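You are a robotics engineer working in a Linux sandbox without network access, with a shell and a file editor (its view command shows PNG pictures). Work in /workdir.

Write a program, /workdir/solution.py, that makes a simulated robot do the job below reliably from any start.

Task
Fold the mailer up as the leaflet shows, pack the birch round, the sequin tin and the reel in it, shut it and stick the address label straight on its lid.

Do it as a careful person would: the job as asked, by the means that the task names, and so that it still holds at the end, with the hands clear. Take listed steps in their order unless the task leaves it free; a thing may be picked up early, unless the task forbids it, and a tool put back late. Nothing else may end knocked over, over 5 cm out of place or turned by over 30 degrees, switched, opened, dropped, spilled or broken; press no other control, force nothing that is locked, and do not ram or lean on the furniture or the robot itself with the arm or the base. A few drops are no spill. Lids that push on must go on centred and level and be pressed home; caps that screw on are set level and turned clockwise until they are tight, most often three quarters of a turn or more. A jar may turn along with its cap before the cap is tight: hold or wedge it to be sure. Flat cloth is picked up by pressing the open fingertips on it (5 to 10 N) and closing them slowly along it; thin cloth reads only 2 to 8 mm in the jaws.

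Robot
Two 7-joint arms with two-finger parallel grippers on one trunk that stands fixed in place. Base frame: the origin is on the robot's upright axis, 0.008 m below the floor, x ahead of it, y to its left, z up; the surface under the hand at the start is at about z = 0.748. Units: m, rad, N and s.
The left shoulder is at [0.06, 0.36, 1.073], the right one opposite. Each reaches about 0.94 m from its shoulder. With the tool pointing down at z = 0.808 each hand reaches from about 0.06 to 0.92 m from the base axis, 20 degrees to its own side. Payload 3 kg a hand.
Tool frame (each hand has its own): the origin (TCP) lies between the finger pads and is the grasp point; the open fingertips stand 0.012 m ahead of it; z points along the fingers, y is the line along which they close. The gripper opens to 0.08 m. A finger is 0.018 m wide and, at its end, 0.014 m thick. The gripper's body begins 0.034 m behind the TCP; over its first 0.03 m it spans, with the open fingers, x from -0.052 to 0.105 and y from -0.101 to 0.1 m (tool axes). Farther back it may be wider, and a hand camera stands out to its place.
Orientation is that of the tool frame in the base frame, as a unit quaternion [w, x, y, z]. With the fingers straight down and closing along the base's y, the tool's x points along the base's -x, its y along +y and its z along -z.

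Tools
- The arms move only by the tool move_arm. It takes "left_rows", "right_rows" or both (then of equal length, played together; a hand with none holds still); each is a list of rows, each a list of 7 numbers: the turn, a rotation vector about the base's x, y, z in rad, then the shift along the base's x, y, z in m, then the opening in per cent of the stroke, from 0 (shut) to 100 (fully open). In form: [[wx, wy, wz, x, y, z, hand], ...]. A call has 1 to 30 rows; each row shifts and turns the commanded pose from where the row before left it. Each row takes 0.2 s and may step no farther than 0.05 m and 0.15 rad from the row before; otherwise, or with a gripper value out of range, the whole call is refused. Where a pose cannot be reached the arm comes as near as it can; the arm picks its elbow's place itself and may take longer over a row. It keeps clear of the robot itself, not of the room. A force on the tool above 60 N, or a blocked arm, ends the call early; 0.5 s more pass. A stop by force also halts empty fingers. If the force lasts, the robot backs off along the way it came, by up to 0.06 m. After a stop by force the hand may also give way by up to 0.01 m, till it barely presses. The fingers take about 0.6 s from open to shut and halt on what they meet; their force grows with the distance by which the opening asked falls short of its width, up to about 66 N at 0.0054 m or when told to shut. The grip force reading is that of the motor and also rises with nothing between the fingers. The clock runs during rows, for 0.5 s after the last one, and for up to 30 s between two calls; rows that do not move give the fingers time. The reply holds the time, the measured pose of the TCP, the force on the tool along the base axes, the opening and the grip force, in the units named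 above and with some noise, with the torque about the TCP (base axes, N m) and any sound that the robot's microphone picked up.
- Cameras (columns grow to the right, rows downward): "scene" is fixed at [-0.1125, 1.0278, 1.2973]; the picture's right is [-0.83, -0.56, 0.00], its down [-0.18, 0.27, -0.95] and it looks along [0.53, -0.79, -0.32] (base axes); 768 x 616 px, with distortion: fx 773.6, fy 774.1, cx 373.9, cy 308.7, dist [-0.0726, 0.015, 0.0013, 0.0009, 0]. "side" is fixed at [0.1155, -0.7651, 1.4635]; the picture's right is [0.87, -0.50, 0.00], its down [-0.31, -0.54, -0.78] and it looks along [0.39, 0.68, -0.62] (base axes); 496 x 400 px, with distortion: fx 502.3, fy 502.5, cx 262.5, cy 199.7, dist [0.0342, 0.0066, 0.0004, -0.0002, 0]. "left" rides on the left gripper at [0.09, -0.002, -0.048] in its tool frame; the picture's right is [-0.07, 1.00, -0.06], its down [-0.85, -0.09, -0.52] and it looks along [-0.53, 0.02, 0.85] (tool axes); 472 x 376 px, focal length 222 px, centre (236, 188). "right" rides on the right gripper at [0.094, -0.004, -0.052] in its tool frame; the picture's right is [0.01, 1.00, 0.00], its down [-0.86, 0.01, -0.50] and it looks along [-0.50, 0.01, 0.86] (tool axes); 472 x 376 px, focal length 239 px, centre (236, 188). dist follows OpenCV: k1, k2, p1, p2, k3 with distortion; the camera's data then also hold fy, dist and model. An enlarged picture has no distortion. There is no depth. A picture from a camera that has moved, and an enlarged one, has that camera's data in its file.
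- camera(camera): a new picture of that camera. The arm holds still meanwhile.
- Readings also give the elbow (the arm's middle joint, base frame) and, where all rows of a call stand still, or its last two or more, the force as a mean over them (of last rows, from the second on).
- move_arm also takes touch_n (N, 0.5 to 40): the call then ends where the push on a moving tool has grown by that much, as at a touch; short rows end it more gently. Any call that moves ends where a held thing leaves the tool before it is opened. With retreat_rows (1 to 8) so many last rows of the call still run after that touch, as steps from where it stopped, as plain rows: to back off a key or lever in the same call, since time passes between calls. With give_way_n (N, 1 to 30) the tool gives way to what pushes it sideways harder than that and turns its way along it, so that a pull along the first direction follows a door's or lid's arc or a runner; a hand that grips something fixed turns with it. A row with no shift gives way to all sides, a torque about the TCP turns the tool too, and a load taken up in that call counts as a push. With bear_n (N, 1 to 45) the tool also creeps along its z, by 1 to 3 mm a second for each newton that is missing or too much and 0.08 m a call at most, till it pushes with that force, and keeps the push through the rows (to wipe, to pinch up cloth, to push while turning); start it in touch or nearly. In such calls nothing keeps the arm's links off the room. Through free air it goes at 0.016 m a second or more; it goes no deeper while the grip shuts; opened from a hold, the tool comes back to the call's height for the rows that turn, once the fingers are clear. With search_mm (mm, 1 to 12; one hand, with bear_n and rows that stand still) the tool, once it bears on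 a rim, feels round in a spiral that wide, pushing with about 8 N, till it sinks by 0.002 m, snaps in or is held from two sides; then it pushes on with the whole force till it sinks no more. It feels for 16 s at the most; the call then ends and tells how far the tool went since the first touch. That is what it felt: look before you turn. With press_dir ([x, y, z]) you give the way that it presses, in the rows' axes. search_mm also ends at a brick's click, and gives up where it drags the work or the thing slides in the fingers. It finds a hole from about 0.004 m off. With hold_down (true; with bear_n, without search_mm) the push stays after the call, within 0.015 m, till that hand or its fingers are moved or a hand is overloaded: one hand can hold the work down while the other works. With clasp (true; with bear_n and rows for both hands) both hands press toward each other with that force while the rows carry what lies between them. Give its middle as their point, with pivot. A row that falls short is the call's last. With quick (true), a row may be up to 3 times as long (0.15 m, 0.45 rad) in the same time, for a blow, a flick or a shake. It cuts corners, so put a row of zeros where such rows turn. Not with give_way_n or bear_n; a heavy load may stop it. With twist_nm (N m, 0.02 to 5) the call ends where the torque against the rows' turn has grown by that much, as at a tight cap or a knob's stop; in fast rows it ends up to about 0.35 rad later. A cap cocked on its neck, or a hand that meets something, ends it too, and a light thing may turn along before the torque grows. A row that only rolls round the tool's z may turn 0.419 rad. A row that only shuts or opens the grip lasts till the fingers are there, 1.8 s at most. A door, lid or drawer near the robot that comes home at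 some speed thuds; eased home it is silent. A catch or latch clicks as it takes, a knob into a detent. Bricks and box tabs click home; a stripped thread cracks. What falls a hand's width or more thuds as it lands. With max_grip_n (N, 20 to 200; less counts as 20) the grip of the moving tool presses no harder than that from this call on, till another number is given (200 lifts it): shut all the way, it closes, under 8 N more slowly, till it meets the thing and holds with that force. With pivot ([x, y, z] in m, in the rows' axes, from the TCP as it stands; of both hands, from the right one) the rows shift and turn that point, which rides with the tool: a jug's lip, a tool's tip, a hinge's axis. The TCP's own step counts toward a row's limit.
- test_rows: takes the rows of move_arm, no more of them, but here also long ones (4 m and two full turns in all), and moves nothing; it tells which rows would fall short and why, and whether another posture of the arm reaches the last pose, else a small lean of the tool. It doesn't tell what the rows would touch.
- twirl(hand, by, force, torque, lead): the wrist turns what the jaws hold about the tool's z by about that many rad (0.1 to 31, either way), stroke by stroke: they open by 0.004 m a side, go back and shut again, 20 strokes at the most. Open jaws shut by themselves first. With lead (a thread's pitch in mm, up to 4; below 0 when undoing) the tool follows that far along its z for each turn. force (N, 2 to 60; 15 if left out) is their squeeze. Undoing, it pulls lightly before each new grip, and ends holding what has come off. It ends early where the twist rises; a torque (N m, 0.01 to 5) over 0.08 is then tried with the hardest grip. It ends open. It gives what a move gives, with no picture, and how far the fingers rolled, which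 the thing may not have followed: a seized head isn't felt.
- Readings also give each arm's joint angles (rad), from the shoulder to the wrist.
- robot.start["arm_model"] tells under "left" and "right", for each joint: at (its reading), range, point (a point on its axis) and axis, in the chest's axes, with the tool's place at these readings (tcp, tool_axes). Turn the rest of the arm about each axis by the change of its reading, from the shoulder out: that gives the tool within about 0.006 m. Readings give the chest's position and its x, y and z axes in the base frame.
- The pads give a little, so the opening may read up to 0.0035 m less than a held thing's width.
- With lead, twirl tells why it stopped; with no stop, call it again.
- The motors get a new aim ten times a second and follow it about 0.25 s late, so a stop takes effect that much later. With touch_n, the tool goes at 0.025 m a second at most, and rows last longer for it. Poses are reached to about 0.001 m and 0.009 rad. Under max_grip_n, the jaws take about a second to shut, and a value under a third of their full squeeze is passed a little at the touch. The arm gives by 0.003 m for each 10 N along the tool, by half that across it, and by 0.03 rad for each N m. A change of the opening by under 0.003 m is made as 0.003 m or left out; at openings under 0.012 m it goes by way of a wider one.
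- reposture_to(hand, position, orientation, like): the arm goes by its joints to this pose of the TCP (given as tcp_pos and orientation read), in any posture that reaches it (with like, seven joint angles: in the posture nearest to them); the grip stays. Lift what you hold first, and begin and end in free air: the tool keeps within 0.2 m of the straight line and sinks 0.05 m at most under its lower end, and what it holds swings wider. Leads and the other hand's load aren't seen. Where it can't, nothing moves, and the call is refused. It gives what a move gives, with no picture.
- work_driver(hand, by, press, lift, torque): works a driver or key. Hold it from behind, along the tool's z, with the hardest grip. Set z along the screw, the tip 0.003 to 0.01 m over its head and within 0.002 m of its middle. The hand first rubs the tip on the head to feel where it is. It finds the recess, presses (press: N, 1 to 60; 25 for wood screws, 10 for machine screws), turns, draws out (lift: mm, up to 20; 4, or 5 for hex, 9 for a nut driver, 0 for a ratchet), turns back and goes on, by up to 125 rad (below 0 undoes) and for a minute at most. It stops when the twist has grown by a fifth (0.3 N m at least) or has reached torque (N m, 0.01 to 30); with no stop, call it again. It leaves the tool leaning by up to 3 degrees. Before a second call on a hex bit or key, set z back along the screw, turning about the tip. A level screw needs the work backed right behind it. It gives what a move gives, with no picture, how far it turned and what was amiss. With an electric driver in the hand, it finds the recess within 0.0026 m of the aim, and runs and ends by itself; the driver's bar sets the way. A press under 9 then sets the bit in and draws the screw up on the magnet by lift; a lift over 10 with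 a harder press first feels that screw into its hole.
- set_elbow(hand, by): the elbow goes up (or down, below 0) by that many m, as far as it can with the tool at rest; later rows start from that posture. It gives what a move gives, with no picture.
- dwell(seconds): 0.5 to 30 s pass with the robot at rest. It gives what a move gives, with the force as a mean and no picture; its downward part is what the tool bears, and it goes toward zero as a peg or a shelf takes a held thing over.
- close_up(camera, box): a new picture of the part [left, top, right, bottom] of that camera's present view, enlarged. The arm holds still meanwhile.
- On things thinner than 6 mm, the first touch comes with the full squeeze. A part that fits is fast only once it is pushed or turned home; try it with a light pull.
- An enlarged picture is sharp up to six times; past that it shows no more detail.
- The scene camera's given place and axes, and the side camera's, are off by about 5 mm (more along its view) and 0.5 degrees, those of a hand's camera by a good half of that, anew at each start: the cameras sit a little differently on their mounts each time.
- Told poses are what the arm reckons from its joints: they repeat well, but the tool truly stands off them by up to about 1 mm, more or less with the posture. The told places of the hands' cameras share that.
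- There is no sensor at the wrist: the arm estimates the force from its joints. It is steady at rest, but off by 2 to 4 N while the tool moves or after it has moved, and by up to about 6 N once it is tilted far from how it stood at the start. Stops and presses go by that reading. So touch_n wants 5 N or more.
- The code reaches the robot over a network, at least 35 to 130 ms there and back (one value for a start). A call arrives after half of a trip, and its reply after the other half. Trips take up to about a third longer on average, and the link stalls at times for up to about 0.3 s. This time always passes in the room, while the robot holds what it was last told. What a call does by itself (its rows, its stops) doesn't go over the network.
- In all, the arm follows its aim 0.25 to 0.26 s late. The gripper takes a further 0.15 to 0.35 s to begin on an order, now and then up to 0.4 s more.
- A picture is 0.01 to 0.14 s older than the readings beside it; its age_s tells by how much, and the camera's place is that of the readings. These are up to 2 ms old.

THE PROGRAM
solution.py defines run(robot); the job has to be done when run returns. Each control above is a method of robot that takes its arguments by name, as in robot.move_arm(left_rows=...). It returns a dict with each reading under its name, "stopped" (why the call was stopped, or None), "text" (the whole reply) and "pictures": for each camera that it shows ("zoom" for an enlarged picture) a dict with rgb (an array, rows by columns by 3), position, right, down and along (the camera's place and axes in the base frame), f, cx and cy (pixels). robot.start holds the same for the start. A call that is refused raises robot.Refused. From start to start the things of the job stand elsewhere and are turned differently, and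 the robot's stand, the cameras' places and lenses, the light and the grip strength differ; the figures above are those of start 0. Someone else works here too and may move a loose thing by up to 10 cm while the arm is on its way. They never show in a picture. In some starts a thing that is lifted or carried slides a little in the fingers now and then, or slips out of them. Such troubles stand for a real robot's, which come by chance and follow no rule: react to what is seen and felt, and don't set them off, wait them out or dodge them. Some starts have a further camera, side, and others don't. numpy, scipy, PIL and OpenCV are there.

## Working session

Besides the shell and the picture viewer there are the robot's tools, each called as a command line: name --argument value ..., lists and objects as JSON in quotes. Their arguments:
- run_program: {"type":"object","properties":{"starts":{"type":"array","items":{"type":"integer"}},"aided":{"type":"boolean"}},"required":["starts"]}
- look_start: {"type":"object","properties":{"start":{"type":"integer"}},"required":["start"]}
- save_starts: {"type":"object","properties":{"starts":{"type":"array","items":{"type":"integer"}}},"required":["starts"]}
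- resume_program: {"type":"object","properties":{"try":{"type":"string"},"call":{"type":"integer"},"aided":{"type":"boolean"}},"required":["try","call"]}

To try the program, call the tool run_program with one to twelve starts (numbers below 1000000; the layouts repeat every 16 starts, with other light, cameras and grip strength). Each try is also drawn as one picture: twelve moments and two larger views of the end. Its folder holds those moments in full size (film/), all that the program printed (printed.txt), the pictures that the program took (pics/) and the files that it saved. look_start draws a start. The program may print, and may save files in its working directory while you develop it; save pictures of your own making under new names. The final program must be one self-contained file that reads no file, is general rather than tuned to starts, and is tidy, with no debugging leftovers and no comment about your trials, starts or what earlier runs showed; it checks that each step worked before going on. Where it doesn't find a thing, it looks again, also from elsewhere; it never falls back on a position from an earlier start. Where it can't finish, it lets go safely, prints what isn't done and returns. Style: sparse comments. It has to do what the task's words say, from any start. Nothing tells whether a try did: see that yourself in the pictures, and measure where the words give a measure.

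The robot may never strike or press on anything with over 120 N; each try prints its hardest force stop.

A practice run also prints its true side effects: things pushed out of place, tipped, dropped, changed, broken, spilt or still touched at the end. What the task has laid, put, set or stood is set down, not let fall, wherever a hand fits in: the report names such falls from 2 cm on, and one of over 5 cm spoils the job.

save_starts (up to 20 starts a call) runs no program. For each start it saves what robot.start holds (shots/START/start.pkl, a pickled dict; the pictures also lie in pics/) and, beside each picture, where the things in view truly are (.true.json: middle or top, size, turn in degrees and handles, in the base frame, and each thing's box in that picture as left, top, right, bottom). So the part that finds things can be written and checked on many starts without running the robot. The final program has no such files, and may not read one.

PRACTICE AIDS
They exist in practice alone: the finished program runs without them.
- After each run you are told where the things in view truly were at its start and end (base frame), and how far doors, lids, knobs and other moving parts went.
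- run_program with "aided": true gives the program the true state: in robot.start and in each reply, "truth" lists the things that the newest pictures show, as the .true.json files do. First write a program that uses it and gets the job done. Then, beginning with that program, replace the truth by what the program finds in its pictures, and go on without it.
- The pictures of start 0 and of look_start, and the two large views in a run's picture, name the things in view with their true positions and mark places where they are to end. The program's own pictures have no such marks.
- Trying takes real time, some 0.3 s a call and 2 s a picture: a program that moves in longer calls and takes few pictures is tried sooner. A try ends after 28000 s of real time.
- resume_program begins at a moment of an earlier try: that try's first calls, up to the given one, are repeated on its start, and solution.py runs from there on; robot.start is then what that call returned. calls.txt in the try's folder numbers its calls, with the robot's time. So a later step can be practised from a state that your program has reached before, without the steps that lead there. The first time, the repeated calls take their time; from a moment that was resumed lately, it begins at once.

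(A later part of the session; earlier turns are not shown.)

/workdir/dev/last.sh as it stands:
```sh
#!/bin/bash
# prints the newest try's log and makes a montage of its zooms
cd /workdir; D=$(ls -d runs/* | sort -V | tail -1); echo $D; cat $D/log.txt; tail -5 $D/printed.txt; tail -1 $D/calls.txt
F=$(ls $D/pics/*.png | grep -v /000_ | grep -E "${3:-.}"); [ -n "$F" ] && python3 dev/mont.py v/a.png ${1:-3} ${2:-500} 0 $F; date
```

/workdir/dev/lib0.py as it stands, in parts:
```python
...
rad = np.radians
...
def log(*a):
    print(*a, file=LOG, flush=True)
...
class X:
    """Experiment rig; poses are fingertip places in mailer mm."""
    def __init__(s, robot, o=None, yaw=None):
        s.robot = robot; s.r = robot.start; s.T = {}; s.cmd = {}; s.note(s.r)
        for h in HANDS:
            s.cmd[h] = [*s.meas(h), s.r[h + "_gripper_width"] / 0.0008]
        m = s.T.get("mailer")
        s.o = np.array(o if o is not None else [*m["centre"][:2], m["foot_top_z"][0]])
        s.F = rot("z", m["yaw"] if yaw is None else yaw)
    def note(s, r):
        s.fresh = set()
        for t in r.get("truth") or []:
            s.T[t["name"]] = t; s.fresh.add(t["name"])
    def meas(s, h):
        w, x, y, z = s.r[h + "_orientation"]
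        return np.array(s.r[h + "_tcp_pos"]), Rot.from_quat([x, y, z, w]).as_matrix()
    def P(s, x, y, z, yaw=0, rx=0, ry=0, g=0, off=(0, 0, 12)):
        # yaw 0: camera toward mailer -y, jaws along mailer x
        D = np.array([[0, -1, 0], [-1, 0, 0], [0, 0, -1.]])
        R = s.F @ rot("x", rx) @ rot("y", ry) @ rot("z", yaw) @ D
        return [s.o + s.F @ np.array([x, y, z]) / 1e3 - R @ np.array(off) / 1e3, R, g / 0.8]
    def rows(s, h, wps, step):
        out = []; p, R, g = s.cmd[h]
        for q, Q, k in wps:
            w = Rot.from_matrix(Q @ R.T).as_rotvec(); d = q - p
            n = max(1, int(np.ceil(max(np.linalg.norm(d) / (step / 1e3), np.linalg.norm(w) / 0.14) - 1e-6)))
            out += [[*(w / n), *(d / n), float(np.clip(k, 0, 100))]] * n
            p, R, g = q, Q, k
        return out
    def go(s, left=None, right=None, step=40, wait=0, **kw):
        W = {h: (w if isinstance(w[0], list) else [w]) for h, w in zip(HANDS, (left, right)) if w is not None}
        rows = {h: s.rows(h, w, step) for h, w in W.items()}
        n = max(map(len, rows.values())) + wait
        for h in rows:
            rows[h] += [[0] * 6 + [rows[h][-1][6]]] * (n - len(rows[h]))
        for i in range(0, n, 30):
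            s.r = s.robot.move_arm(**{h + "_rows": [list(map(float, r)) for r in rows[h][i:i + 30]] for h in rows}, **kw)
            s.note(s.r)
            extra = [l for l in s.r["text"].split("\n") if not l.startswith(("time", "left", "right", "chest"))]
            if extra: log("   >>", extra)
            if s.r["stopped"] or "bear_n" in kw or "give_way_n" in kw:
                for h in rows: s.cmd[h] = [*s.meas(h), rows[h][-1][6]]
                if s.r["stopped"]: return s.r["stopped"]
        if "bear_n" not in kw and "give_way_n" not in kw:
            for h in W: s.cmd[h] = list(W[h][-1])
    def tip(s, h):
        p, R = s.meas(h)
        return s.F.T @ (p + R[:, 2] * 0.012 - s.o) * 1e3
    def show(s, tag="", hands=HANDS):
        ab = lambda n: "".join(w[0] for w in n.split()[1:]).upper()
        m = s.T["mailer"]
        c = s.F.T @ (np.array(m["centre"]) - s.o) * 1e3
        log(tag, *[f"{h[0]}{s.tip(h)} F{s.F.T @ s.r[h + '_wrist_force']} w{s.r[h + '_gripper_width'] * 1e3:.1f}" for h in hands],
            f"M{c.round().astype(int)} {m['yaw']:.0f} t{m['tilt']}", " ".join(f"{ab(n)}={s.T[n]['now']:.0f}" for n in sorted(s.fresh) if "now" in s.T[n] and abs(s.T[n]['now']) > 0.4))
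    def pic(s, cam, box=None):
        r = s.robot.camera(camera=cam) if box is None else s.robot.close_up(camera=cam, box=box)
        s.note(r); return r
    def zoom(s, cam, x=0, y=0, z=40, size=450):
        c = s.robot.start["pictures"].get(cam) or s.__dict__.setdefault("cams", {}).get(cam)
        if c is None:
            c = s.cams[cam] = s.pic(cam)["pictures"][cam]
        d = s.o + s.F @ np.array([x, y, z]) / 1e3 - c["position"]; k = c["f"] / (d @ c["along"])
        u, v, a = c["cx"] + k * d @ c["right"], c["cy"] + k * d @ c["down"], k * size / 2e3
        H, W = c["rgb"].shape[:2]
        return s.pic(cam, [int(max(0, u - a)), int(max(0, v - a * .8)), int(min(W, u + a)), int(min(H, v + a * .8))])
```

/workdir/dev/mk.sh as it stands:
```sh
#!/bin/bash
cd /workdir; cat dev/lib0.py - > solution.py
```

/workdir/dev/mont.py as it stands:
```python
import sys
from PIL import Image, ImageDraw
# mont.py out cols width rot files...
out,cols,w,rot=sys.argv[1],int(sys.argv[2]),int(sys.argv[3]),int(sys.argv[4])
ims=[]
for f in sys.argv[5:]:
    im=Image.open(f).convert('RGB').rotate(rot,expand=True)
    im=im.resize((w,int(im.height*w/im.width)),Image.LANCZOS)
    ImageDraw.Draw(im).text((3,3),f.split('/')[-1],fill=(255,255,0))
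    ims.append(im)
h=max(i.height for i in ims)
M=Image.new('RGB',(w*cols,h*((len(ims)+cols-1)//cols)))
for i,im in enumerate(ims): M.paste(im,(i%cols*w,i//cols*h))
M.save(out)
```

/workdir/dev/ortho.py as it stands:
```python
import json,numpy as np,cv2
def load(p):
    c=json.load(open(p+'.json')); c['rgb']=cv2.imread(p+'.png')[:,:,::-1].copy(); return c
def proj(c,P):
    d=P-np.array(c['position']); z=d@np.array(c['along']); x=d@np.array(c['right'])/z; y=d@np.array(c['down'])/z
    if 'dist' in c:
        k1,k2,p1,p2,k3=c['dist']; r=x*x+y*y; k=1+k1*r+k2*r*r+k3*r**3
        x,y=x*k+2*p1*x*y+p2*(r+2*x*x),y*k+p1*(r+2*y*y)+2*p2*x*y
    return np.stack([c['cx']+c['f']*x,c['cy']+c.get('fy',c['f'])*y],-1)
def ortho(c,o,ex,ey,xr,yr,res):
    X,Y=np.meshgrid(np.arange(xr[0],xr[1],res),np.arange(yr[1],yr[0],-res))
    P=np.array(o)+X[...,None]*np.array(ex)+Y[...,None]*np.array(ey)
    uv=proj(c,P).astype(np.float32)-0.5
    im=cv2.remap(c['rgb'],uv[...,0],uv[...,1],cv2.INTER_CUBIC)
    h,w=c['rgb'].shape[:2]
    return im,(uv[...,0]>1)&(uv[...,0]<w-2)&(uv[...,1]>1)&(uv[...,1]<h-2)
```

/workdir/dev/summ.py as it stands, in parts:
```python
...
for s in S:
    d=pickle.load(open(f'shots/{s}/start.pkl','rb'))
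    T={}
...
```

```bash
cd /workdir; dev/last.sh 1 600
```

```text
runs/006_start15
hold l[-89.5  44.5   4.6] F[-6.7 -4.2 26.6] w79.8 r[  70.5 -150.2   -2.8] F[-0.8  0.   1.1] w0.0 M[0 0 2] -101 t0 
90 r[ 69.7 -69.   58.7] F[-3.3 -1.8  5. ] w0.0 M[0 3 2] -100 t0 FW=92 ROW=0
off r[  70.5 -125.1   34.5] F[-1.8  2.   1. ] w0.0 M[0 3 2] -100 t0 FW=44 ROW=0
90 r[ 69.8 -69.4  58.4] F[-3.8 -0.5  3.2] w0.0 M[0 3 2] -100 t0 FW=92 ROW=0
off r[  70.4 -124.8   34.2] F[-1.1  2.7  2.5] w0.0 M[0 3 2] -100 t0 FW=46 ROW=0
90 r[ 70.3 -69.4  58.2] F[-1.2 -2.   0.9] w0.0 M[0 3 2] -100 t0 FW=92 ROW=0
off r[  70.8 -125.4   35. ] F[-2.3  3.4  2.4] w0.0 M[0 3 2] -100 t0 FW=47 ROW=0
90 r[ 70.1 -69.6  58.2] F[-2.7 -0.6  1.8] w0.0 M[0 3 2] -100 t0 FW=92 ROW=0
dwell2 r[ 70.3 -69.   58.4] F[-2.4 -0.7  1.4] w0.0 M[0 3 2] -100 t0 FW=92 ROW=0
off r[  71.1 -124.6   34.5] F[-1.3  2.   1.9] w0.0 M[0 3 2] -100 t0 FW=51 ROW=0
90 r[ 69.8 -69.3  58.3] F[-1.3 -0.5  4. ] w0.0 M[0 3 2] -100 t0 FW=92 ROW=0
dwell10 r[ 69.9 -69.4  58. ] F[-1.4 -0.5  3.7] w0.0 M[0 3 2] -100 t0 FW=92 ROW=0
off r[  70.9 -124.9   34.7] F[-1.   2.7  3. ] w0.0 M[0 3 2] -100 t0 FW=53 ROW=0
90 r[ 70.4 -69.4  58. ] F[-1.4 -2.3  2.3] w0.0 M[0 3 2] -100 t0 FW=92 ROW=0
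dwell30 r[ 70.6 -69.2  58. ] F[-0.8 -2.6  1.1] w0.0 M[1 3 2] -100 t0 FW=92 ROW=0
off r[  71.  -124.9   34.4] F[0.6 2.6 1.8] w0.0 M[1 3 2] -100 t0 FW=53 ROW=0
a110 r[ 69.9 -54.8  55.3] F[-0.5 -2.3  3. ] w0.0 M[1 3 2] -100 t0 FW=107 ROW=0
a120 r[ 70.4 -45.6  51.2] F[-3.  -2.1  4.9] w0.0 M[1 3 2] -100 t0 FW=118 ROW=0
a130 r[ 70.3 -36.8  45.8] F[-1.6  0.1  4.7] w0.0 M[1 3 2] -100 t0 FW=129
a140 r[ 70. -30.  40.] F[-1.1 -3.1  7.8] w0.0 M[1 3 2] -100 t0 FW=137 LFE=-5 RFE=-5
a150 r[ 69.9 -25.   33.6] F[-0.6 -3.8 13.9] w0.0 M[1 3 2] -100 t0 FW=145 LFE=-23 RFE=-23
dwell10 r[ 69.8 -24.7  32.8] F[-1.4 -2.3 11.7] w0.0 M[1 3 2] -100 t0 FW=147 LFE=-28 RFE=-28
off r[  71.5 -125.3   34.9] F[-0.8  2.9  1.8] w0.0 M[1 3 2] -100 t0 FW=87 LFE=-13 RFE=-13
dwell30 r[  71.4 -125.3   35. ] F[-0.9  2.7  1.9] w0.0 M[1 3 2] -100 t0 FW=87 LFE=-13 RFE=-13
30 131.1 s dwell
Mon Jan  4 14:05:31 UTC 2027
```

```bash
cd /workdir; dev/mk.sh <<'E'
def run(robot):
    x=X(robot); P=x.P
    x.go(left=P(-400,0,250,0))
    def probe(yaw,rx,ry,z0=60,g=0):
        k=dict(yaw=yaw,rx=rx,ry=ry,g=g)
        x.go(right=P(0,100,z0+10,**k),wait=2)
        e=Rot.from_matrix(x.meas('right')[1]@x.cmd['right'][1].T).magnitude()
        st=x.go(right=P(0,100,0,**k),step=4,touch_n=7)
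        log(k,'tip',x.tip('right'),'err %.2f'%e,np.round(x.r['right_wrist_force']),x.r['right_moment'],x.r['right_joint angles'])
        x.go(right=P(0,100,z0+30,**k))
    probe(0,0,0,10)
    for a in (-20,-40,-50,-60,-70): probe(0,a,0,40)
    for a in (20,35): probe(0,a,0,40)
    for a in (20,35,50,65): probe(0,0,a,90)
    for a in (-35,): probe(0,0,a,90)
    for a in (0,40,60,75): probe(-90,0,a,50)
    x.go(right=P(0,100,260,0,g=80))
    x.go(right=P(0,200,260,0,rx=20,g=80))
    x.pic('right',[100,40,372,260])
E
sed -i 's/if extra: log("   >>", extra)/if extra and not getattr(s,"quiet",0): log("   >>", str(extra)[:150])/' dev/lib0.py
```

```text
(no output)
```

run_program --starts '[15]' --aided true

```text
start 15: the program ran to its end; ended at 116 s after 55 calls; force stops 0; side effects: none; picture: runs/007_start15/film.png
truly, at the start (base frame, m): mailer middle [0.535, 0.011, 0.737], turned -101.0 degrees; birch round middle [0.753, 0.504, 0.753], turned 36.0 degrees; mailer inside top [0.539, 0.011, 0.738], turned -101.0 degrees; sequin tin middle [0.683, 0.457, 0.753], turned -76.0 degrees; reel middle [0.652, 0.407, 0.752], turned 69.0 degrees; address label middle [0.629, -0.325, 0.81], turned -79.0 degrees; mailer front wall middle [0.441, 0.029, 0.737], turned to 0.0 degrees (shut 90.0, open 0.0); mailer right front ear middle [0.419, -0.091, 0.737], turned to -0.0 degrees (shut 90.0, open 0.0); mailer right outer wall middle [0.51, -0.119, 0.737], turned to 0.0 degrees (shut 90.0, open 0.0); mailer right wall top middle [0.503, -0.157, 0.737], turned to 0.0 degrees (shut 90.0, open 0.0); mailer back wall middle [0.629, -0.007, 0.737], turned to -0.0 degrees (shut 90.0, open 0.0); mailer right back ear middle [0.605, -0.127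, 0.737], turned to 0.0 degrees (shut 90.0, open 0.0); goods board middle [0.71, 0.456, 0.74], turned -42.0 degrees; mailer right inner wall middle [0.496, -0.193, 0.737], turned to 0.0 degrees (shut 90.0, open 0.0); mailer left front ear middle [0.464, 0.149, 0.737], turned to -0.0 degrees (shut 90.0, open 0.0); mailer left inner wall middle [0.573, 0.216, 0.737], turned to 0.0 degrees (shut 90.0, open 0.0)
truly, at the end (base frame, m): mailer middle [0.535, 0.011, 0.737], turned -101.0 degrees; birch round middle [0.753, 0.504, 0.753], turned 36.0 degrees; mailer inside top [0.539, 0.011, 0.738], turned -101.0 degrees; sequin tin middle [0.683, 0.457, 0.753], turned -76.0 degrees; reel middle [0.652, 0.407, 0.752], turned 69.0 degrees; address label middle [0.629, -0.325, 0.81], turned -79.0 degrees; goods board middle [0.71, 0.456, 0.74], turned -42.0 degrees; mailer left inner wall middle [0.573, 0.216, 0.737], turned to -0.0 degrees (shut 90.0, open 0.0); mailer left wall top middle [0.566, 0.179, 0.737], turned to -0.0 degrees (shut 90.0, open 0.0); mailer left outer wall middle [0.559, 0.142, 0.737], turned to 0.0 degrees (shut 90.0, open 0.0); mailer left back ear middle [0.65, 0.114, 0.737], turned to 0.0 degrees (shut 90.0, open 0.0); mailer left front ear middle [0.464, 0.149, 0.737], turned to -0.0 degrees (shut 90.0, open 0.0); mailer left lid wing middle [0.743, 0.087, 0.737], turned to 0.0 degrees (shut 90.0, open 0.0)
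truly, parts that move: mailer front wall turns from 90 (shut) to 0 (open) degrees: 0 at the start, 0 to 0 on the way, 0 at the end; mailer right front ear turns from 90 (shut) to 0 (open) degrees: -0 at the start, -0 to -0 on the way, -0 at the end; mailer right outer wall turns from 90 (shut) to 0 (open) degrees: 0 at the start, 0 to 0 on the way, 0 at the end; mailer right wall top turns from 90 (shut) to 0 (open) degrees: 0 at the start, 0 to 0 on the way, -0 at the end; mailer back wall turns from 90 (shut) to 0 (open) degrees: -0 at the start, -0 to -0 on the way, -0 at the end; mailer right back ear turns from 90 (shut) to 0 (open) degrees: 0 at the start, 0 to 0 on the way, 0 at the end; mailer right inner wall turns from 90 (shut) to 0 (open) degrees: 0 at the start, 0 to 0 on the way, 0 at the end; mailer left front ear turns from 90 (shut) to 0 (open) degrees: -0 at the start, -0 to -0 on the way, -0 at the end
```

```bash
cd /workdir; dev/last.sh 1 600 | awk '!s[$0]++'
```

```text
runs/007_start15
   >> ["stopped in row 5 (right hand): the force on the tool changed by as much as was asked; the commanded pose now lies on the row's line, as far along as the tool got"]
{'yaw': 0, 'rx': 0, 'ry': 0, 'g': 0} tip [ 0.7 99.8  4. ] err 0.01 [ 2. -0.  3.] [-0.05, 0.1, 0.02] [0.529, 0.848, 0.024, 1.663, -0.028, 0.63, 0.763]
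   >> ["stopped in row 13 (right hand): the force on the tool changed by as much as was asked; the commanded pose now lies on the row's line, as far along as the tool got"]
{'yaw': 0, 'rx': -20, 'ry': 0, 'g': 0} tip [-0.  99.8  7. ] err 0.00 [-1. -0.  2.] [0.14, -0.11, 0.0] [0.396, 0.995, 0.134, 1.342, 0.113, 1.084, 0.609]
{'yaw': 0, 'rx': -40, 'ry': 0, 'g': 0} tip [ 0.  99.7  9.6] err 0.00 [-1. -1.  2.] [0.14, -0.01, -0.11] [0.351, 1.408, 0.202, 0.6, 0.195, 1.717, 0.604]
{'yaw': 0, 'rx': -50, 'ry': 0, 'g': 0} tip [ 2.4 98.4 41.2] err 0.12 [ 0. -3.  1.] [0.39, -0.14, -0.1] [0.323, 1.463, 0.323, 0.445, 0.113, 1.859, 0.656]
{'yaw': 0, 'rx': -60, 'ry': 0, 'g': 0} tip [ 4.8 94.5 67.9] err 0.26 [ 0. -3.  2.] [0.32, -0.03, -0.19] [0.288, 1.466, 0.475, 0.408, 0.003, 1.937, 0.7]
{'yaw': 0, 'rx': -70, 'ry': 0, 'g': 0} tip [ 6.4 93.1 85.2] err 0.41 [-0. -2.  3.] [0.27, -0.18, -0.14] [0.253, 1.407, 0.504, 0.499, 0.0, 1.932, 0.716]
{'yaw': 0, 'rx': 20, 'ry': 0, 'g': 0} tip [ 5.7 95.2 92.4] err 0.41 [1. 3. 1.] [-0.31, 0.1, -0.15] [1.11, 0.684, -0.588, 1.967, -1.22, 0.229, 2.077]
{'yaw': 0, 'rx': 35, 'ry': 0, 'g': 0} tip [ 5.8 94.1 93.3] err 0.40 [2. 2. 1.] [-0.39, -0.02, -0.16] [1.709, 1.229, -1.136, 2.114, -0.319, -0.098, 1.737]
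{'yaw': 0, 'rx': 0, 'ry': 20, 'g': 0} tip [ 6.  96.  90.9] err 0.41 [4. 0. 3.] [-0.18, 0.46, 0.13] [0.607, 0.602, -0.087, 2.117, -0.192, -0.108, 1.011]
{'yaw': 0, 'rx': 0, 'ry': 35, 'g': 0} tip [ 6.7 95.8 90.7] err 0.40 [1. 3. 1.] [-0.19, -0.01, 0.09] [0.166, 0.695, 0.37, 2.169, -0.012, -0.374, 0.709]
{'yaw': 0, 'rx': 0, 'ry': 50, 'g': 0} tip [ 7.4 96.3 91. ] err 0.41 [1. 3. 2.] [-0.25, 0.13, 0.05] [-0.197, 0.929, 0.691, 2.176, -0.176, -0.574, 0.623]
{'yaw': 0, 'rx': 0, 'ry': 65, 'g': 0} tip [  7.4  95.  183.6] err 0.40 [-0.  0.  1.] [0.08, 0.04, 0.17] [-0.639, 1.243, 1.244, 2.281, 0.089, -0.579, 0.054]
{'yaw': 0, 'rx': 0, 'ry': -35, 'g': 0} tip [  6.9  95.1 183.9] err 0.40 [2. 1. 2.] [-0.19, 0.09, -0.23] [0.686, 0.644, 0.056, 1.552, -0.744, 1.288, 1.147]
{'yaw': -90, 'rx': 0, 'ry': 0, 'g': 0} tip [ 12.   91.3 184.2] err 0.39 [ 2. -0.  2.] [0.01, 0.1, -0.13] [1.333, 0.974, -1.031, 1.421, 0.487, 1.4, 2.072]
{'yaw': -90, 'rx': 0, 'ry': 40, 'g': 0} tip [ 12.   91.2 180.1] err 0.39 [ 3. -2.  3.] [0.03, 0.3, 0.26] [1.316, 0.635, -0.911, 1.888, 1.005, 0.873, 1.63]
{'yaw': -90, 'rx': 0, 'ry': 60, 'g': 0} tip [ 10.4  91.1 179.3] err 0.40 [ 0. -1.  3.] [0.21, 0.12, 0.19] [1.178, 0.539, -0.775, 1.984, 1.412, 0.824, 1.246]
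{'yaw': -90, 'rx': 0, 'ry': 75, 'g': 0} tip [ 10.2  90.5 178.7] err 0.40 [1. 1. 2.] [-0.01, -0.01, 0.15] [1.086, 0.527, -0.724, 2.033, 1.721, 0.951, 0.96]
55 115.7 s close_up
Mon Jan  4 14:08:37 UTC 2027
```

```bash
cd /workdir; cat > dev/kin.py <<'E'
import pickle,numpy as np
from scipy.spatial.transform import Rotation as Rot
_d=pickle.load(open('/workdir/shots/0/start.pkl','rb')); AM=_d['arm_model']; CH=np.array([0,0,1.073])
def rot(axis, deg): return Rot.from_rotvec(np.radians(deg) * np.eye(3)["xyz".index(axis)]).as_matrix()
def rv(a,t):
    K=np.array([[0,-a[2],a[1]],[a[2],0,-a[0]],[-a[1],a[0],0]]); return np.eye(3)+np.sin(t)*K+(1-np.cos(t))*K@K
def fk(h,q):
    m=AM[h]; R=np.eye(3); t=np.zeros(3); A=[];Pn=[]
    for a,p,q0,qi in zip(m['axis'],m['point'],m['at'],q):
        a=np.array(a)/np.linalg.norm(a);p=np.array(p); A.append(R@a);Pn.append(R@p+t)
        r=rv(a,qi-q0); t=t+R@(p-r@p); R=R@r
    p=R@m['tcp']+t; A=np.array(A)
    J=np.vstack([np.cross(A,p-np.array(Pn)).T,A.T])
    return p+CH,R@np.array(m['tool_axes']).T,J,np.array(Pn)+CH
def ik(h,p,R,q,it=60):
    lo,hi=np.array(AM[h]['range']).T; q=np.array(q,float)
    for i in range(it):
        a,B,J,_=fk(h,q); e=np.r_[p-a,0.2*Rot.from_matrix(R@B.T).as_rotvec()]; J=J*np.r_[1,1,1,.2,.2,.2][:,None]
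        if np.linalg.norm(e)<2e-4: break
        free=np.ones(7)
        for k in range(3):
            Jf=J*free; d=Jf.T@np.linalg.solve(Jf@Jf.T+1e-4*np.eye(6),e)
            bad=((q+d<lo)|(q+d>hi))&(free>0)
            if not bad.any(): break
            free[bad]=0
        q=np.clip(q+d*min(1,0.2/(np.abs(d).max()+1e-9)),lo,hi)
    return q,np.linalg.norm(e)
E
cat > /tmp/a.py <<'E'
import sys,pickle; sys.path.insert(0,'dev')
from ortho import *
S=[s for s in range(16) if s!=8]; out=[]
for s in S:
    d=pickle.load(open(f'shots/{s}/start.pkl','rb'))
    z=json.load(open(f'shots/{s}/pics/000_side.true.json'))['things'][0]['foot_top_z'][0]
    M=None
    for n in ['scene','side','left','right']:
        im,m=ortho(d['pictures'][n],[0,0,z],[0,-1,0],[1,0,0],(-0.7,0.7),(0.15,1.15),0.003)
        im=np.clip(im*(90/im[m].mean()),0,255).astype(np.uint8)
        if M is None: M=im
        if n in('left','right'): m[:130]=False
        M[m]=im[m]
    M=M.copy()
    for y in (-.36,.36): cv2.circle(M,(int((0.7+y)/.003),int((1.15-.06)/.003)),int(.78/.003),(0,255,0))
    cv2.drawMarker(M,(int(.7/.003),int(.65/.003)),(0,255,255)); cv2.putText(M,str(s),(5,25),0,.8,(255,255,0),2)
    out.append(M)
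out.append(out[0]*0)
cv2.imwrite('v/a.png',np.vstack([np.hstack(out[i:i+4]) for i in range(0,16,4)])[:,:,::-1])
E
python3 /tmp/a.py
```

```text
(no output)
```

View /workdir/v/a.png

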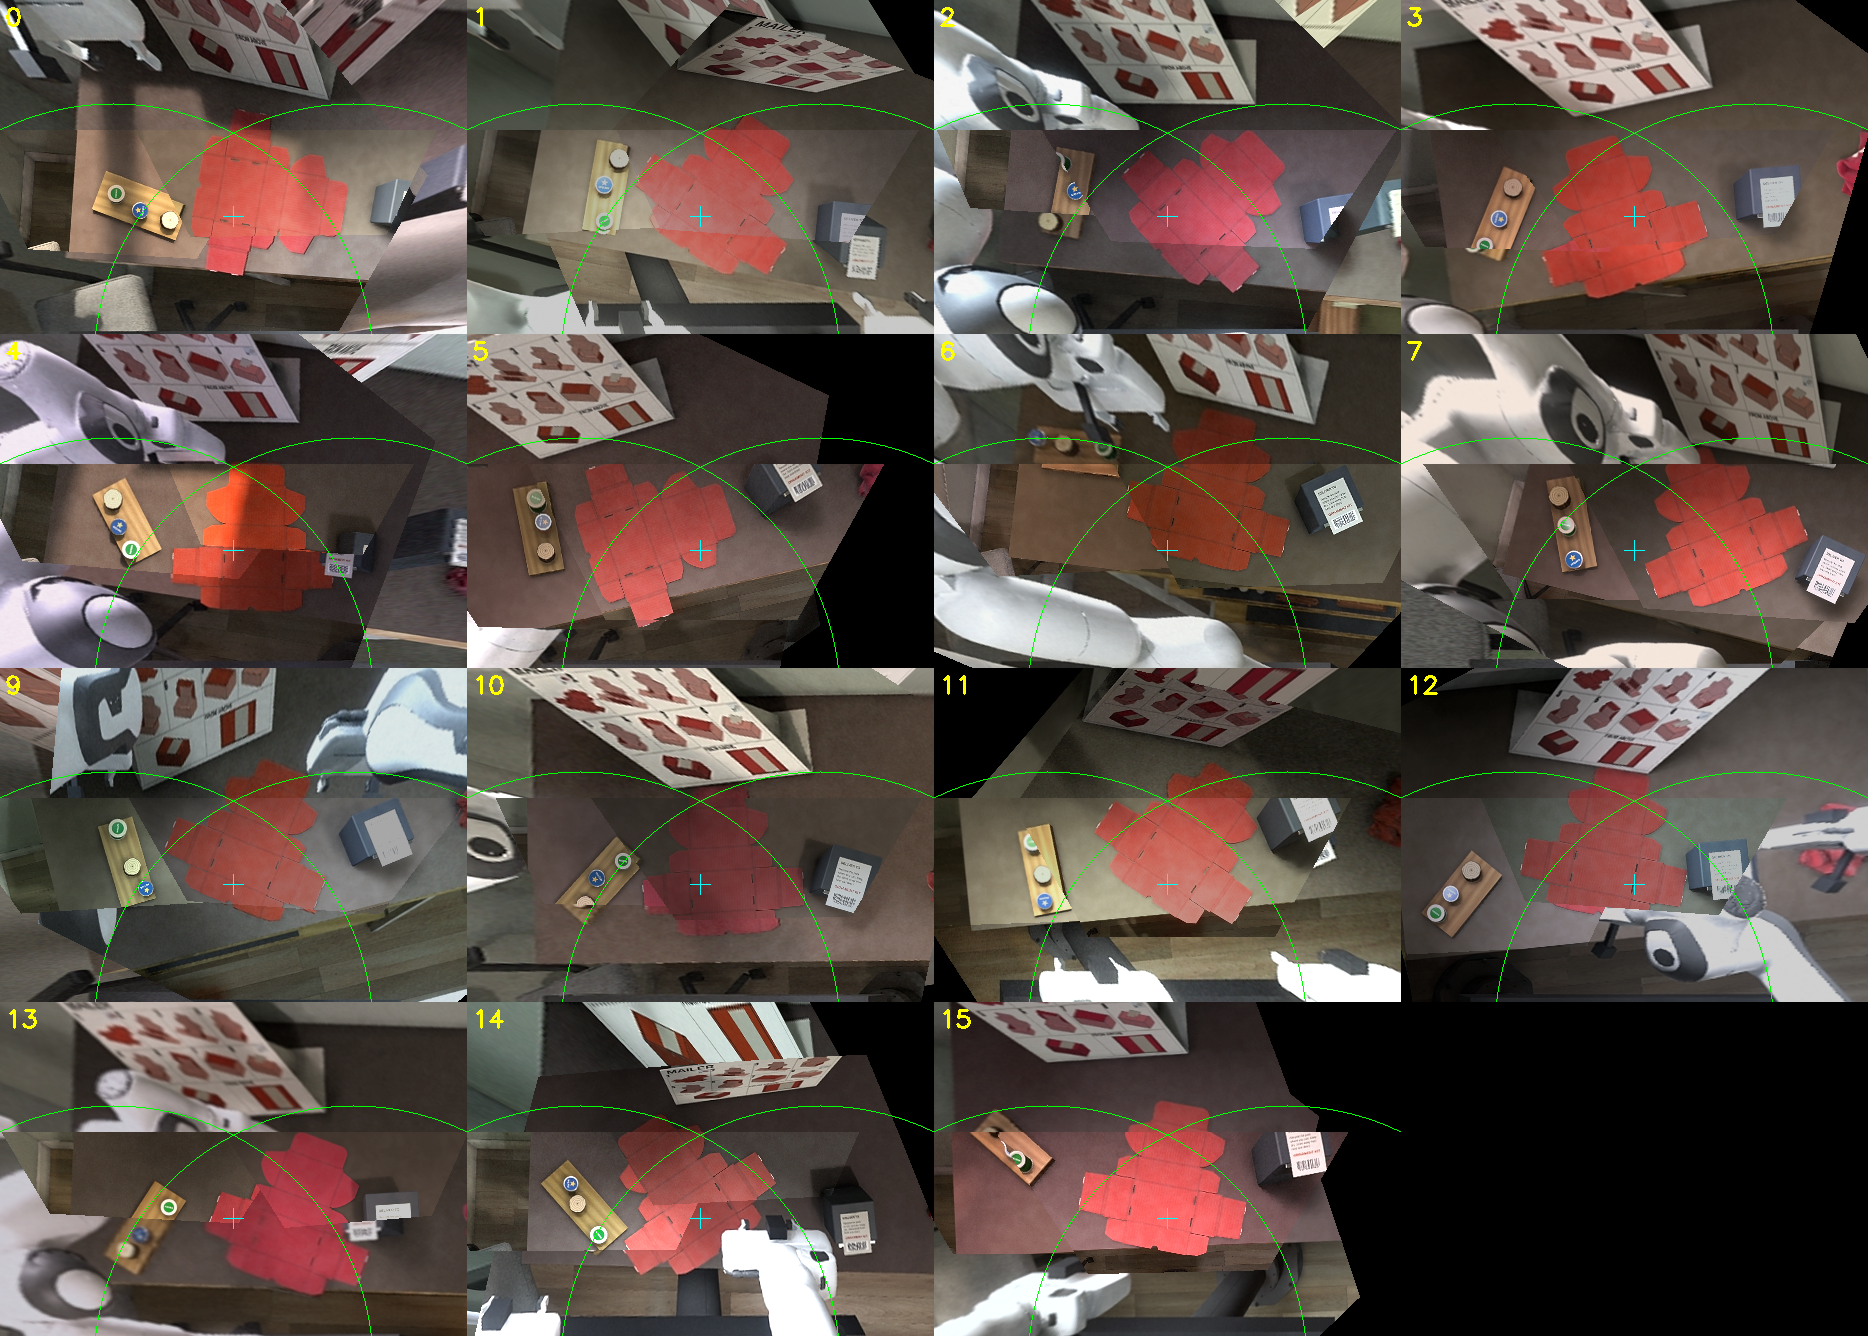

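```bash
cd /workdir; python3 - <<'E'
s=open('dev/lib0.py').read()
a=s.index('            extra = ['); b=s.index('    def tip(')
s=s[:a]+'''            extra = [l for l in s.r["text"].split("\\n") if not l.startswith(("time", "left_", "right_", "chest", "stopped in")) and "joints allow" not in l]
            if extra: log("   >>", str(extra)[:200])
            if s.r["stopped"] and "as much as was asked" not in s.r["stopped"]: log("   STOP", s.r["stopped"][:150])
            if s.r["stopped"] or "bear_n" in kw or "give_way_n" in kw or extra:
                for h in rows: s.cmd[h] = [*s.meas(h), rows[h][-1][6]]
                if s.r["stopped"] or extra: return s.r["stopped"] or extra
        if "bear_n" not in kw and "give_way_n" not in kw:
            for h in W:
                s.cmd[h] = list(W[h][-1])
                e = np.linalg.norm(s.meas(h)[0] - s.cmd[h][0]); a = Rot.from_matrix(s.meas(h)[1] @ s.cmd[h][1].T).magnitude()
                if e > 0.012 or a > 0.06:
                    log("   SHORT", h, e, a, s.r[h + "_joint angles"]); s.cmd[h][:2] = s.meas(h)
    def reframe(s):
        m = s.T["mailer"]; s.o[:2] = m["centre"][:2]; s.F = rot("z", m["yaw"])
    def dw(s, t):
        s.r = s.robot.dwell(seconds=t); s.note(s.r)
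    def rel(s, h, x=0, y=0, z=0, g=None):
        p, R, k = s.cmd[h]
        return [p + s.F @ np.array([x, y, z]) / 1e3, R, k if g is None else g / 0.8]
    def press(s, h, mm=6, far=15):
        s.go(**{h: s.rel(h, z=-far)}, step=2, touch_n=6)
        if mm: s.go(**{h: s.rel(h, z=-mm)}, step=3)
'''+s[b:]
open('dev/lib0.py','w').write(s)
E
dev/mk.sh <<'E'
def run(robot):
    x=X(robot); P=x.P; R=['right']
    x.go(left=P(-400,0,250,0,g=80))
    for a in (50,65,78):
        x.go(right=P(-50,0,90,-90,ry=a)); x.go(right=P(-50,0,0,-90,ry=a),step=4,touch_n=7); x.show('probe%d'%a,R); x.go(right=P(-50,0,120,-90,ry=a))
    x.go(right=P(300,-50,200,0),left=P(0,0,150,0,g=80))
    x.go(left=P(0,0,12,0,g=80)); x.press('left',2); x.show('press')
    x.o[:2]=[0.46,-0.04]; x.F=rot('z',-105); z=(x.cmd['left'][0][2]-x.o[2])*1e3-12
    x.go(left=P(0,0,z,0,g=80),step=4); x.show('dragged')
    x.go(left=x.rel('left',z=50)); x.show('up'); x.reframe()
    x.go(left=[P(-90,45,60,-90,g=80),P(-90,45,12,-179,rx=-12,g=80)],right=P(70,-150,60,90)); x.press('left')
    x.go(right=P(70,-150,8,90)); x.press('right',0); x.show('table'); z=x.tip('right')[2]
    x.go(right=P(70,-150,z+.8,90)); x.show('lift',R)
    x.go(right=P(70,-138,z+.8,90),step=1,touch_n=5); x.show('edge',R); y0=x.tip('right')[1]+1.5
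    def at(a,r=69,lo=0): return P(70,y0+69-r*np.cos(rad(a)),z+.8+r*np.sin(rad(a))-lo,90)
    for a in (5,15,30,45,60):
        x.go(right=at(a),step=5); x.show('a%d'%a,R)
    x.go(right=[at(75,66,6),at(95,66,8),at(120,58),at(140,58)],step=10); x.show('140',R)
    x.go(right=at(153,58),step=4); x.show('153',R); x.dw(4)
    x.go(right=[at(120,60),at(80,66,8),at(70,110)],step=15); x.show('off',R)
    x.go(left=[x.rel('left',z=100),P(-205,0,110,-90,g=80),P(-205,0,12,-90,g=80)],right=[P(70,-100,150,90,g=80),P(50,280,150,90,g=80)]); x.reframe(); x.press('left'); x.show('hold2')
    Q=lambda y,z,g=40,rx=-4: P(50,y,z,90,rx=rx,g=g,off=(0,-g/2,12))
    x.go(right=Q(322,10)); x.press('right',0); x.show('table'); z=x.tip('right')[2]-1.4
    x.go(right=Q(322,z+.6)); x.go(right=Q(305,z+.6),step=1,touch_n=5); x.show('edge',R); y0=x.tip('right')[1]+20-1.5
    x.zoom('side',50,300,10,150); x.pic('right')
    for a in (5,15,30,45,60):
        x.go(right=Q(y0-62*(1-np.cos(rad(a))),z+.6+62*np.sin(rad(a))),step=5); x.show('a%d'%a,R)
    x.pic('right'); x.zoom('scene',0,100,50,550)
E
```

```text
(no output)
```

run_program --starts '[10]' --aided true

```text
start 10: the program ran to its end; ended at 91 s after 48 calls; force stops 0; side effects: post box left inner is still touched; picture: runs/008_start10/film.png
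truly, at the start (base frame, m): mailer middle [0.479, -0.068, 0.743], turned -87.0 degrees; birch round middle [0.449, 0.339, 0.758], turned 166.0 degrees; mailer inside top [0.483, -0.068, 0.745], turned -87.0 degrees; sequin tin middle [0.525, 0.308, 0.758], turned 34.0 degrees; reel middle [0.572, 0.235, 0.759], turned 80.0 degrees; address label middle [0.481, -0.391, 0.817], turned -106.0 degrees; mailer right outer wall middle [0.486, -0.201, 0.743], turned to 0.0 degrees (shut 90.0, open 0.0); mailer right wall top middle [0.489, -0.238, 0.743], turned to 0.0 degrees (shut 90.0, open 0.0); mailer right inner wall middle [0.491, -0.276, 0.743], turned to 0.0 degrees (shut 90.0, open 0.0); mailer right back ear middle [0.58, -0.185, 0.743], turned to 0.0 degrees (shut 90.0, open 0.0); label feeder middle [0.506, -0.399, 0.779], turned -106.0 degrees; mailer right front ear middle [0.391, -0.196, 0.743], turned to -0.0 degrees (shut 90.0, open 0.0); mailer back wall middle [0.575, -0.062, 0.743], turned to -0.0 degrees (shut 90.0, open 0.0); mailer right lid wing middle [0.676, -0.169, 0.743], turned to 0.0 degrees (shut 90.0, open 0.0); goods board middle [0.512, 0.303, 0.746], turned -132.0 degrees; mailer front wall middle [0.383, -0.073, 0.743], turned to 0.0 degrees (shut 90.0, open 0.0)
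truly, at the end (base frame, m): mailer middle [0.471, -0.068, 0.743], turned -88.0 degrees; birch round middle [0.449, 0.339, 0.758], turned 166.0 degrees; mailer inside top [0.475, -0.068, 0.745], turned -88.0 degrees; sequin tin middle [0.525, 0.308, 0.758], turned 34.0 degrees; reel middle [0.572, 0.235, 0.759], turned 80.0 degrees; address label middle [0.481, -0.391, 0.817], turned -106.0 degrees; mailer left inner wall middle [0.464, 0.14, 0.743], turned to 0.0 degrees (shut 90.0, open 0.0); mailer left wall top middle [0.465, 0.103, 0.743], turned to -0.0 degrees (shut 90.0, open 0.0); mailer left outer wall middle [0.467, 0.065, 0.743], turned to 0.0 degrees (shut 90.0, open 0.0); mailer tuck flap middle [0.752, -0.058, 0.743], turned to -0.0 degrees (shut 90.0, open 0.0); mailer lid middle [0.662, -0.061, 0.743], turned to 0.0 degrees (shut 90.0, open 0.0); mailer right lid wing middle [0.666, -0.174, 0.743], turned to 0.0 degrees (shut 90.0, open 0.0); mailer left back ear middle [0.562, 0.058, 0.743], turned to 0.0 degrees (shut 90.0, open 0.0); mailer left front ear middle [0.372, 0.051, 0.743], turned to 0.0 degrees (shut 90.0, open 0.0); goods board middle [0.512, 0.303, 0.746], turned -132.0 degrees; mailer back wall middle [0.567, -0.065, 0.743], turned to -0.0 degrees (shut 90.0, open 0.0)
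truly, parts that move: mailer right outer wall turns from 90 (shut) to 0 (open) degrees: 0 at the start, 0 to 0 on the way, -0 at the end; mailer right wall top turns from 90 (shut) to 0 (open) degrees: 0 at the start, 0 to 0 on the way, -0 at the end; mailer right inner wall turns from 90 (shut) to 0 (open) degrees: 0 at the start, 0 to 0 on the way, 0 at the end; mailer right back ear turns from 90 (shut) to 0 (open) degrees: 0 at the start, 0 to 0 on the way, 0 at the end; mailer right front ear turns from 90 (shut) to 0 (open) degrees: -0 at the start, -0 to -0 on the way, 0 at the end; mailer back wall turns from 90 (shut) to 0 (open) degrees: -0 at the start, -0 to -0 on the way, -0 at the end; mailer right lid wing turns from 90 (shut) to 0 (open) degrees: 0 at the start, 0 to 0 on the way, 0 at the end; mailer front wall turns from 90 (shut) to 0 (open) degrees: 0 at the start, 0 to 0 on the way, -0 at the end
```

```bash
cd /workdir; dev/last.sh 2 550
```

```text
runs/008_start10
probe50 r[-50.6   0.4   9.8] F[-1.1  2.  -1.7] w0.0 M[0 0 1] -87 t0 
probe65 r[-49.4  -0.3  25.6] F[ 0.5  5.7 -2.4] w0.0 M[0 0 1] -87 t0 
probe78 r[-50.6  -1.   41.7] F[ 1.4  5.9 -3. ] w0.0 M[0 0 1] -87 t0 
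press l[ 0.4 -0.4  3. ] F[ 0.5 -4.3  5.5] w80.0 r[300.1 -48.6 200.1] F[-0.5  0.3 -0.9] w0.0 M[0 0 1] -87 t0 
dragged l[-0.6  1.5  3.2] F[2.9 2.1 4.8] w80.0 r[322.6  72.2 200. ] F[-0.6  0.2 -0.8] w0.0 M[22 25  1] -87 t0 
up l[-2.   0.4 51.4] F[ 0.4 -0.6  0.9] w80.0 r[322.4  72.2 200. ] F[-1.   0.  -0.7] w0.0 M[22 25  1] -87 t0 
table l[-90.1  46.    5. ] F[-0.6 -1.1  4.5] w80.0 r[  69.9 -149.1    0.1] F[-1.7  0.8 -0.5] w0.0 M[0 1 1] -87 t0 
lift r[  70.3 -150.     0. ] F[-1.2  1.2 -0.7] w0.0 M[0 1 1] -87 t0 
edge r[  69.6 -141.8    0.9] F[-0.7  0.4 -1. ] w0.0 M[-1  2  1] -87 t0 
a5 r[  70.2 -139.3    6.7] F[-0.5 -0.7 -1.5] w0.0 M[-1  2  1] -87 t0 
a15 r[  71.  -137.4   18.1] F[-0.7  0.9 -1.3] w0.0 M[-1  2  1] -87 t0 
a30 r[  70.7 -130.6   35. ] F[-0.1  1.  -0.9] w0.0 M[-1  2  1] -87 t0 
a45 r[  70.9 -119.5   49.4] F[-0.9  0.3 -0.6] w0.0 M[-1  2  1] -87 t0 
a60 r[  70.5 -105.7   60.4] F[-0.2  0.2 -0.3] w0.0 M[-1  2  1] -87 t0 
140 r[ 70.7 -27.1  37.1] F[-0.8 -0.2 -0.3] w0.0 M[-1  2  1] -87 t0 
153 r[ 70.4 -19.5  26.8] F[-1.  -0.   0.7] w0.0 M[-1  2  1] -87 t0 
off r[  70.1 -109.2  104.4] F[ 0.1  1.5 -2.2] w0.0 M[-1  2  1] -87 t0 
hold2 l[-203.6   -2.7    3.1] F[-1.7 -4.  18. ] w80.0 r[ 51.  276.8 150.1] F[-0.7 -0.3 -2.2] w79.6 M[0 0 1] -87 t0 
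table l[-203.7   -2.9    3.3] F[ 0.8 -1.3  2.6] w80.0 r[ 49.8 302.1   2.2] F[ 0.3 -0.4 -0.2] w39.6 M[0 0 1] -87 t0 
edge r[ 51.1 284.3   2.5] F[-0.8  0.5 -1.1] w39.6 M[ 1 -8  1] -88 t0 
a5 r[ 51.6 281.7   7.6] F[-0.4  0.4 -1. ] w39.6 M[ 1 -9  1] -88 t0 
a15 r[ 51.3 280.1  18.5] F[ 0.8  0.7 -1.9] w39.6 M[ 1 -9  1] -88 t0 
a30 r[ 51.7 274.6  33. ] F[-0.7  0.  -0.8] w39.6 M[ 1 -9  1] -88 t0 
a45 r[ 51.8 264.2  45.7] F[-1.5 -0.5 -1. ] w39.6 M[ 1 -9  1] -88 t0 
a60 r[ 51.8 251.6  55.9] F[-1.8 -1.9 -1.8] w39.6 M[ 1 -9  1] -88 t0 
48 90.5 s close_up
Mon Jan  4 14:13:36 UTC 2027
```

View /workdir/v/a.png

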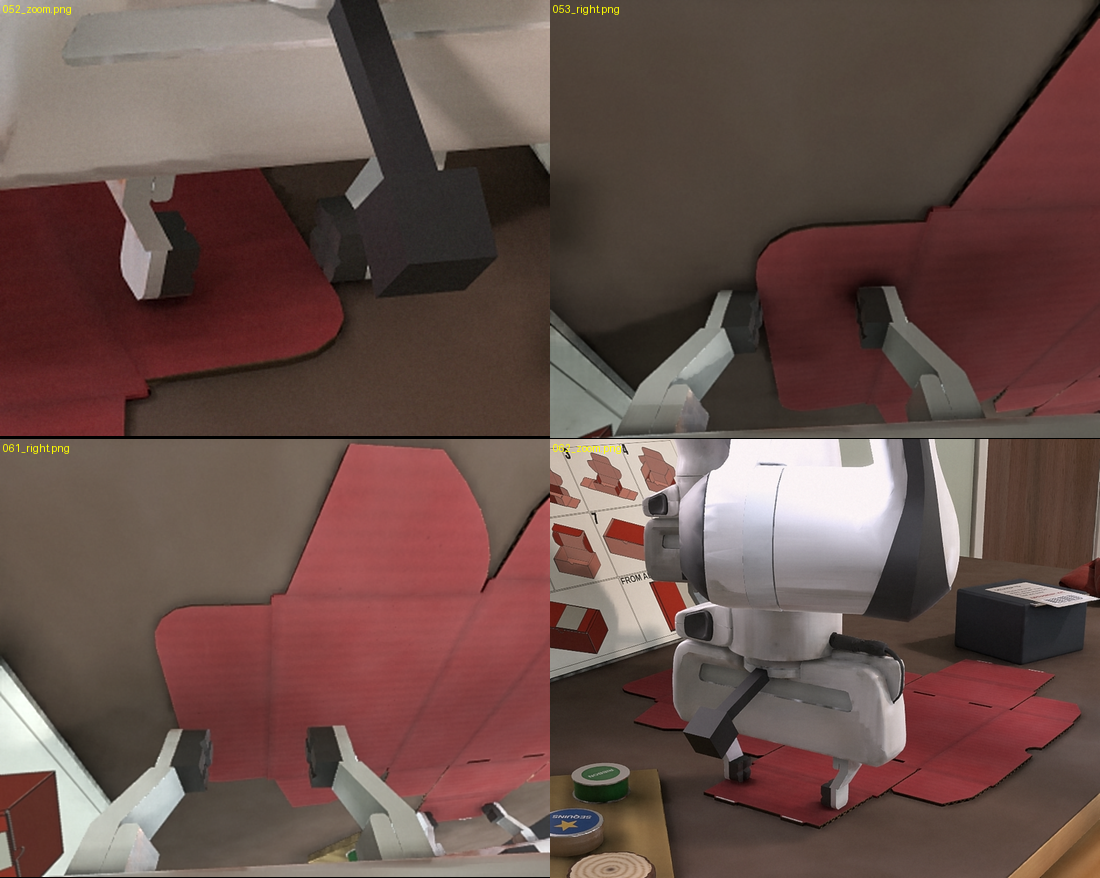

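```bash
cd /workdir; python3 - <<'E'
s=open('dev/lib0.py').read()
s=s.replace("    def tip(s, h):",'''    def hold(s, h, n=20):
        s.go(**{h: s.cmd[h]}, wait=7, bear_n=n, hold_down=True, press_dir=[0, 0, -1])
    def tip(s, h):''')
open('dev/lib0.py','w').write(s)
E
dev/mk.sh <<'E'
def run(robot):
    x=X(robot); P=x.P; R=['right']
    x.go(left=P(-400,0,250,0,g=80))
    for yaw,a in ((-90,57),(-90,65),(-90,73),(-90,85),(-80,73),(-100,73),(-65,73),(-115,73),(-45,50),(0,40)):
        x.go(right=P(-90,0,100,yaw,ry=a)); x.go(right=P(-90,0,90,yaw,ry=a),step=4,wait=3); f0=np.array(x.r['right_wrist_force']); m0=np.array(x.r['right_moment'])
        x.go(right=P(-90,0,0,yaw,ry=a),step=4,touch_n=9); z=x.tip('right')[2]
        x.go(right=x.cmd['right'],wait=9,bear_n=20,press_dir=[0,0,-1])
        f=x.F.T@(x.r['right_wrist_force']-f0); m=x.F.T@(x.r['right_moment']-m0)
        log(yaw,a,'z %.1f'%z,x.tip('right'),f,'at x %.0f y %.0f'%(-m[1]/f[2]*1e3,m[0]/f[2]*1e3)); x.go(right=P(-90,0,120,yaw,ry=a))
    x.go(right=P(300,-50,200,0),left=P(0,0,150,0,g=80))
    x.go(left=P(0,0,8,0,g=80)); x.go(left=x.cmd['left'],wait=7,bear_n=10); x.show('press'); z=x.tip('left')[2]
    x.o[:2]=[0.46,-0.04]; x.F=rot('z',-105)
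    x.go(left=P(0,0,z,0,g=80),step=3,bear_n=10); x.show('dragged')
    x.go(left=x.rel('left',z=50)); x.show('up'); x.reframe()
    x.go(left=[P(-90,45,60,-90,g=80),P(-90,45,9,-179,rx=-12,g=80)],right=P(70,-150,60,90)); x.hold('left')
    x.go(right=P(70,-150,8,90)); x.press('right',0); x.show('table'); z=x.tip('right')[2]
    x.go(right=P(70,-150,z+.8,90)); x.show('lift',R)
    x.go(right=P(70,-138,z+.8,90),step=1,touch_n=5); x.show('edge',R); y0=x.tip('right')[1]+2
    def at(a,r=69,lo=0): return P(70,y0+69-r*np.cos(rad(a)),z+.8+r*np.sin(rad(a))-lo,90)
    for a in (0,5,15,30,45,60):
        x.go(right=at(a),step=5); x.show('a%d'%a,R)
    x.go(right=[at(75,66,6),at(95,66,8),at(120,58),at(140,58)],step=10); x.show('140',R)
    x.go(right=at(153,58),step=4); x.show('153',R); x.dw(4)
    x.go(right=[at(120,60),at(80,66,8),at(70,110)],step=15); x.show('off',R)
    x.go(left=[x.rel('left',z=100),P(-205,0,110,-90,g=80),P(-205,0,8,-90,g=80)],right=[P(70,-100,150,90,g=80),P(50,280,150,90,g=80)]); x.reframe(); x.hold('left'); x.show('hold2')
    Q=lambda y,z,g=40,rx=-4: P(50,y,z,90,rx=rx,g=g,off=(0,-g/2,12))
    x.go(right=Q(322,10)); x.press('right',0); x.show('table'); z=x.tip('right')[2]-1.4
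    x.go(right=Q(322,z+.6)); x.go(right=Q(305,z+.6),step=1,touch_n=5); x.show('edge',R); y0=x.tip('right')[1]+20-2
    for a in (0,5,15,30,45,60):
        x.go(right=Q(y0-62*(1-np.cos(rad(a))),z+.6+62*np.sin(rad(a))),step=5); x.show('a%d'%a,R)
    x.pic('right',[110,220,360,360])
E
```

```text
(no output)
```

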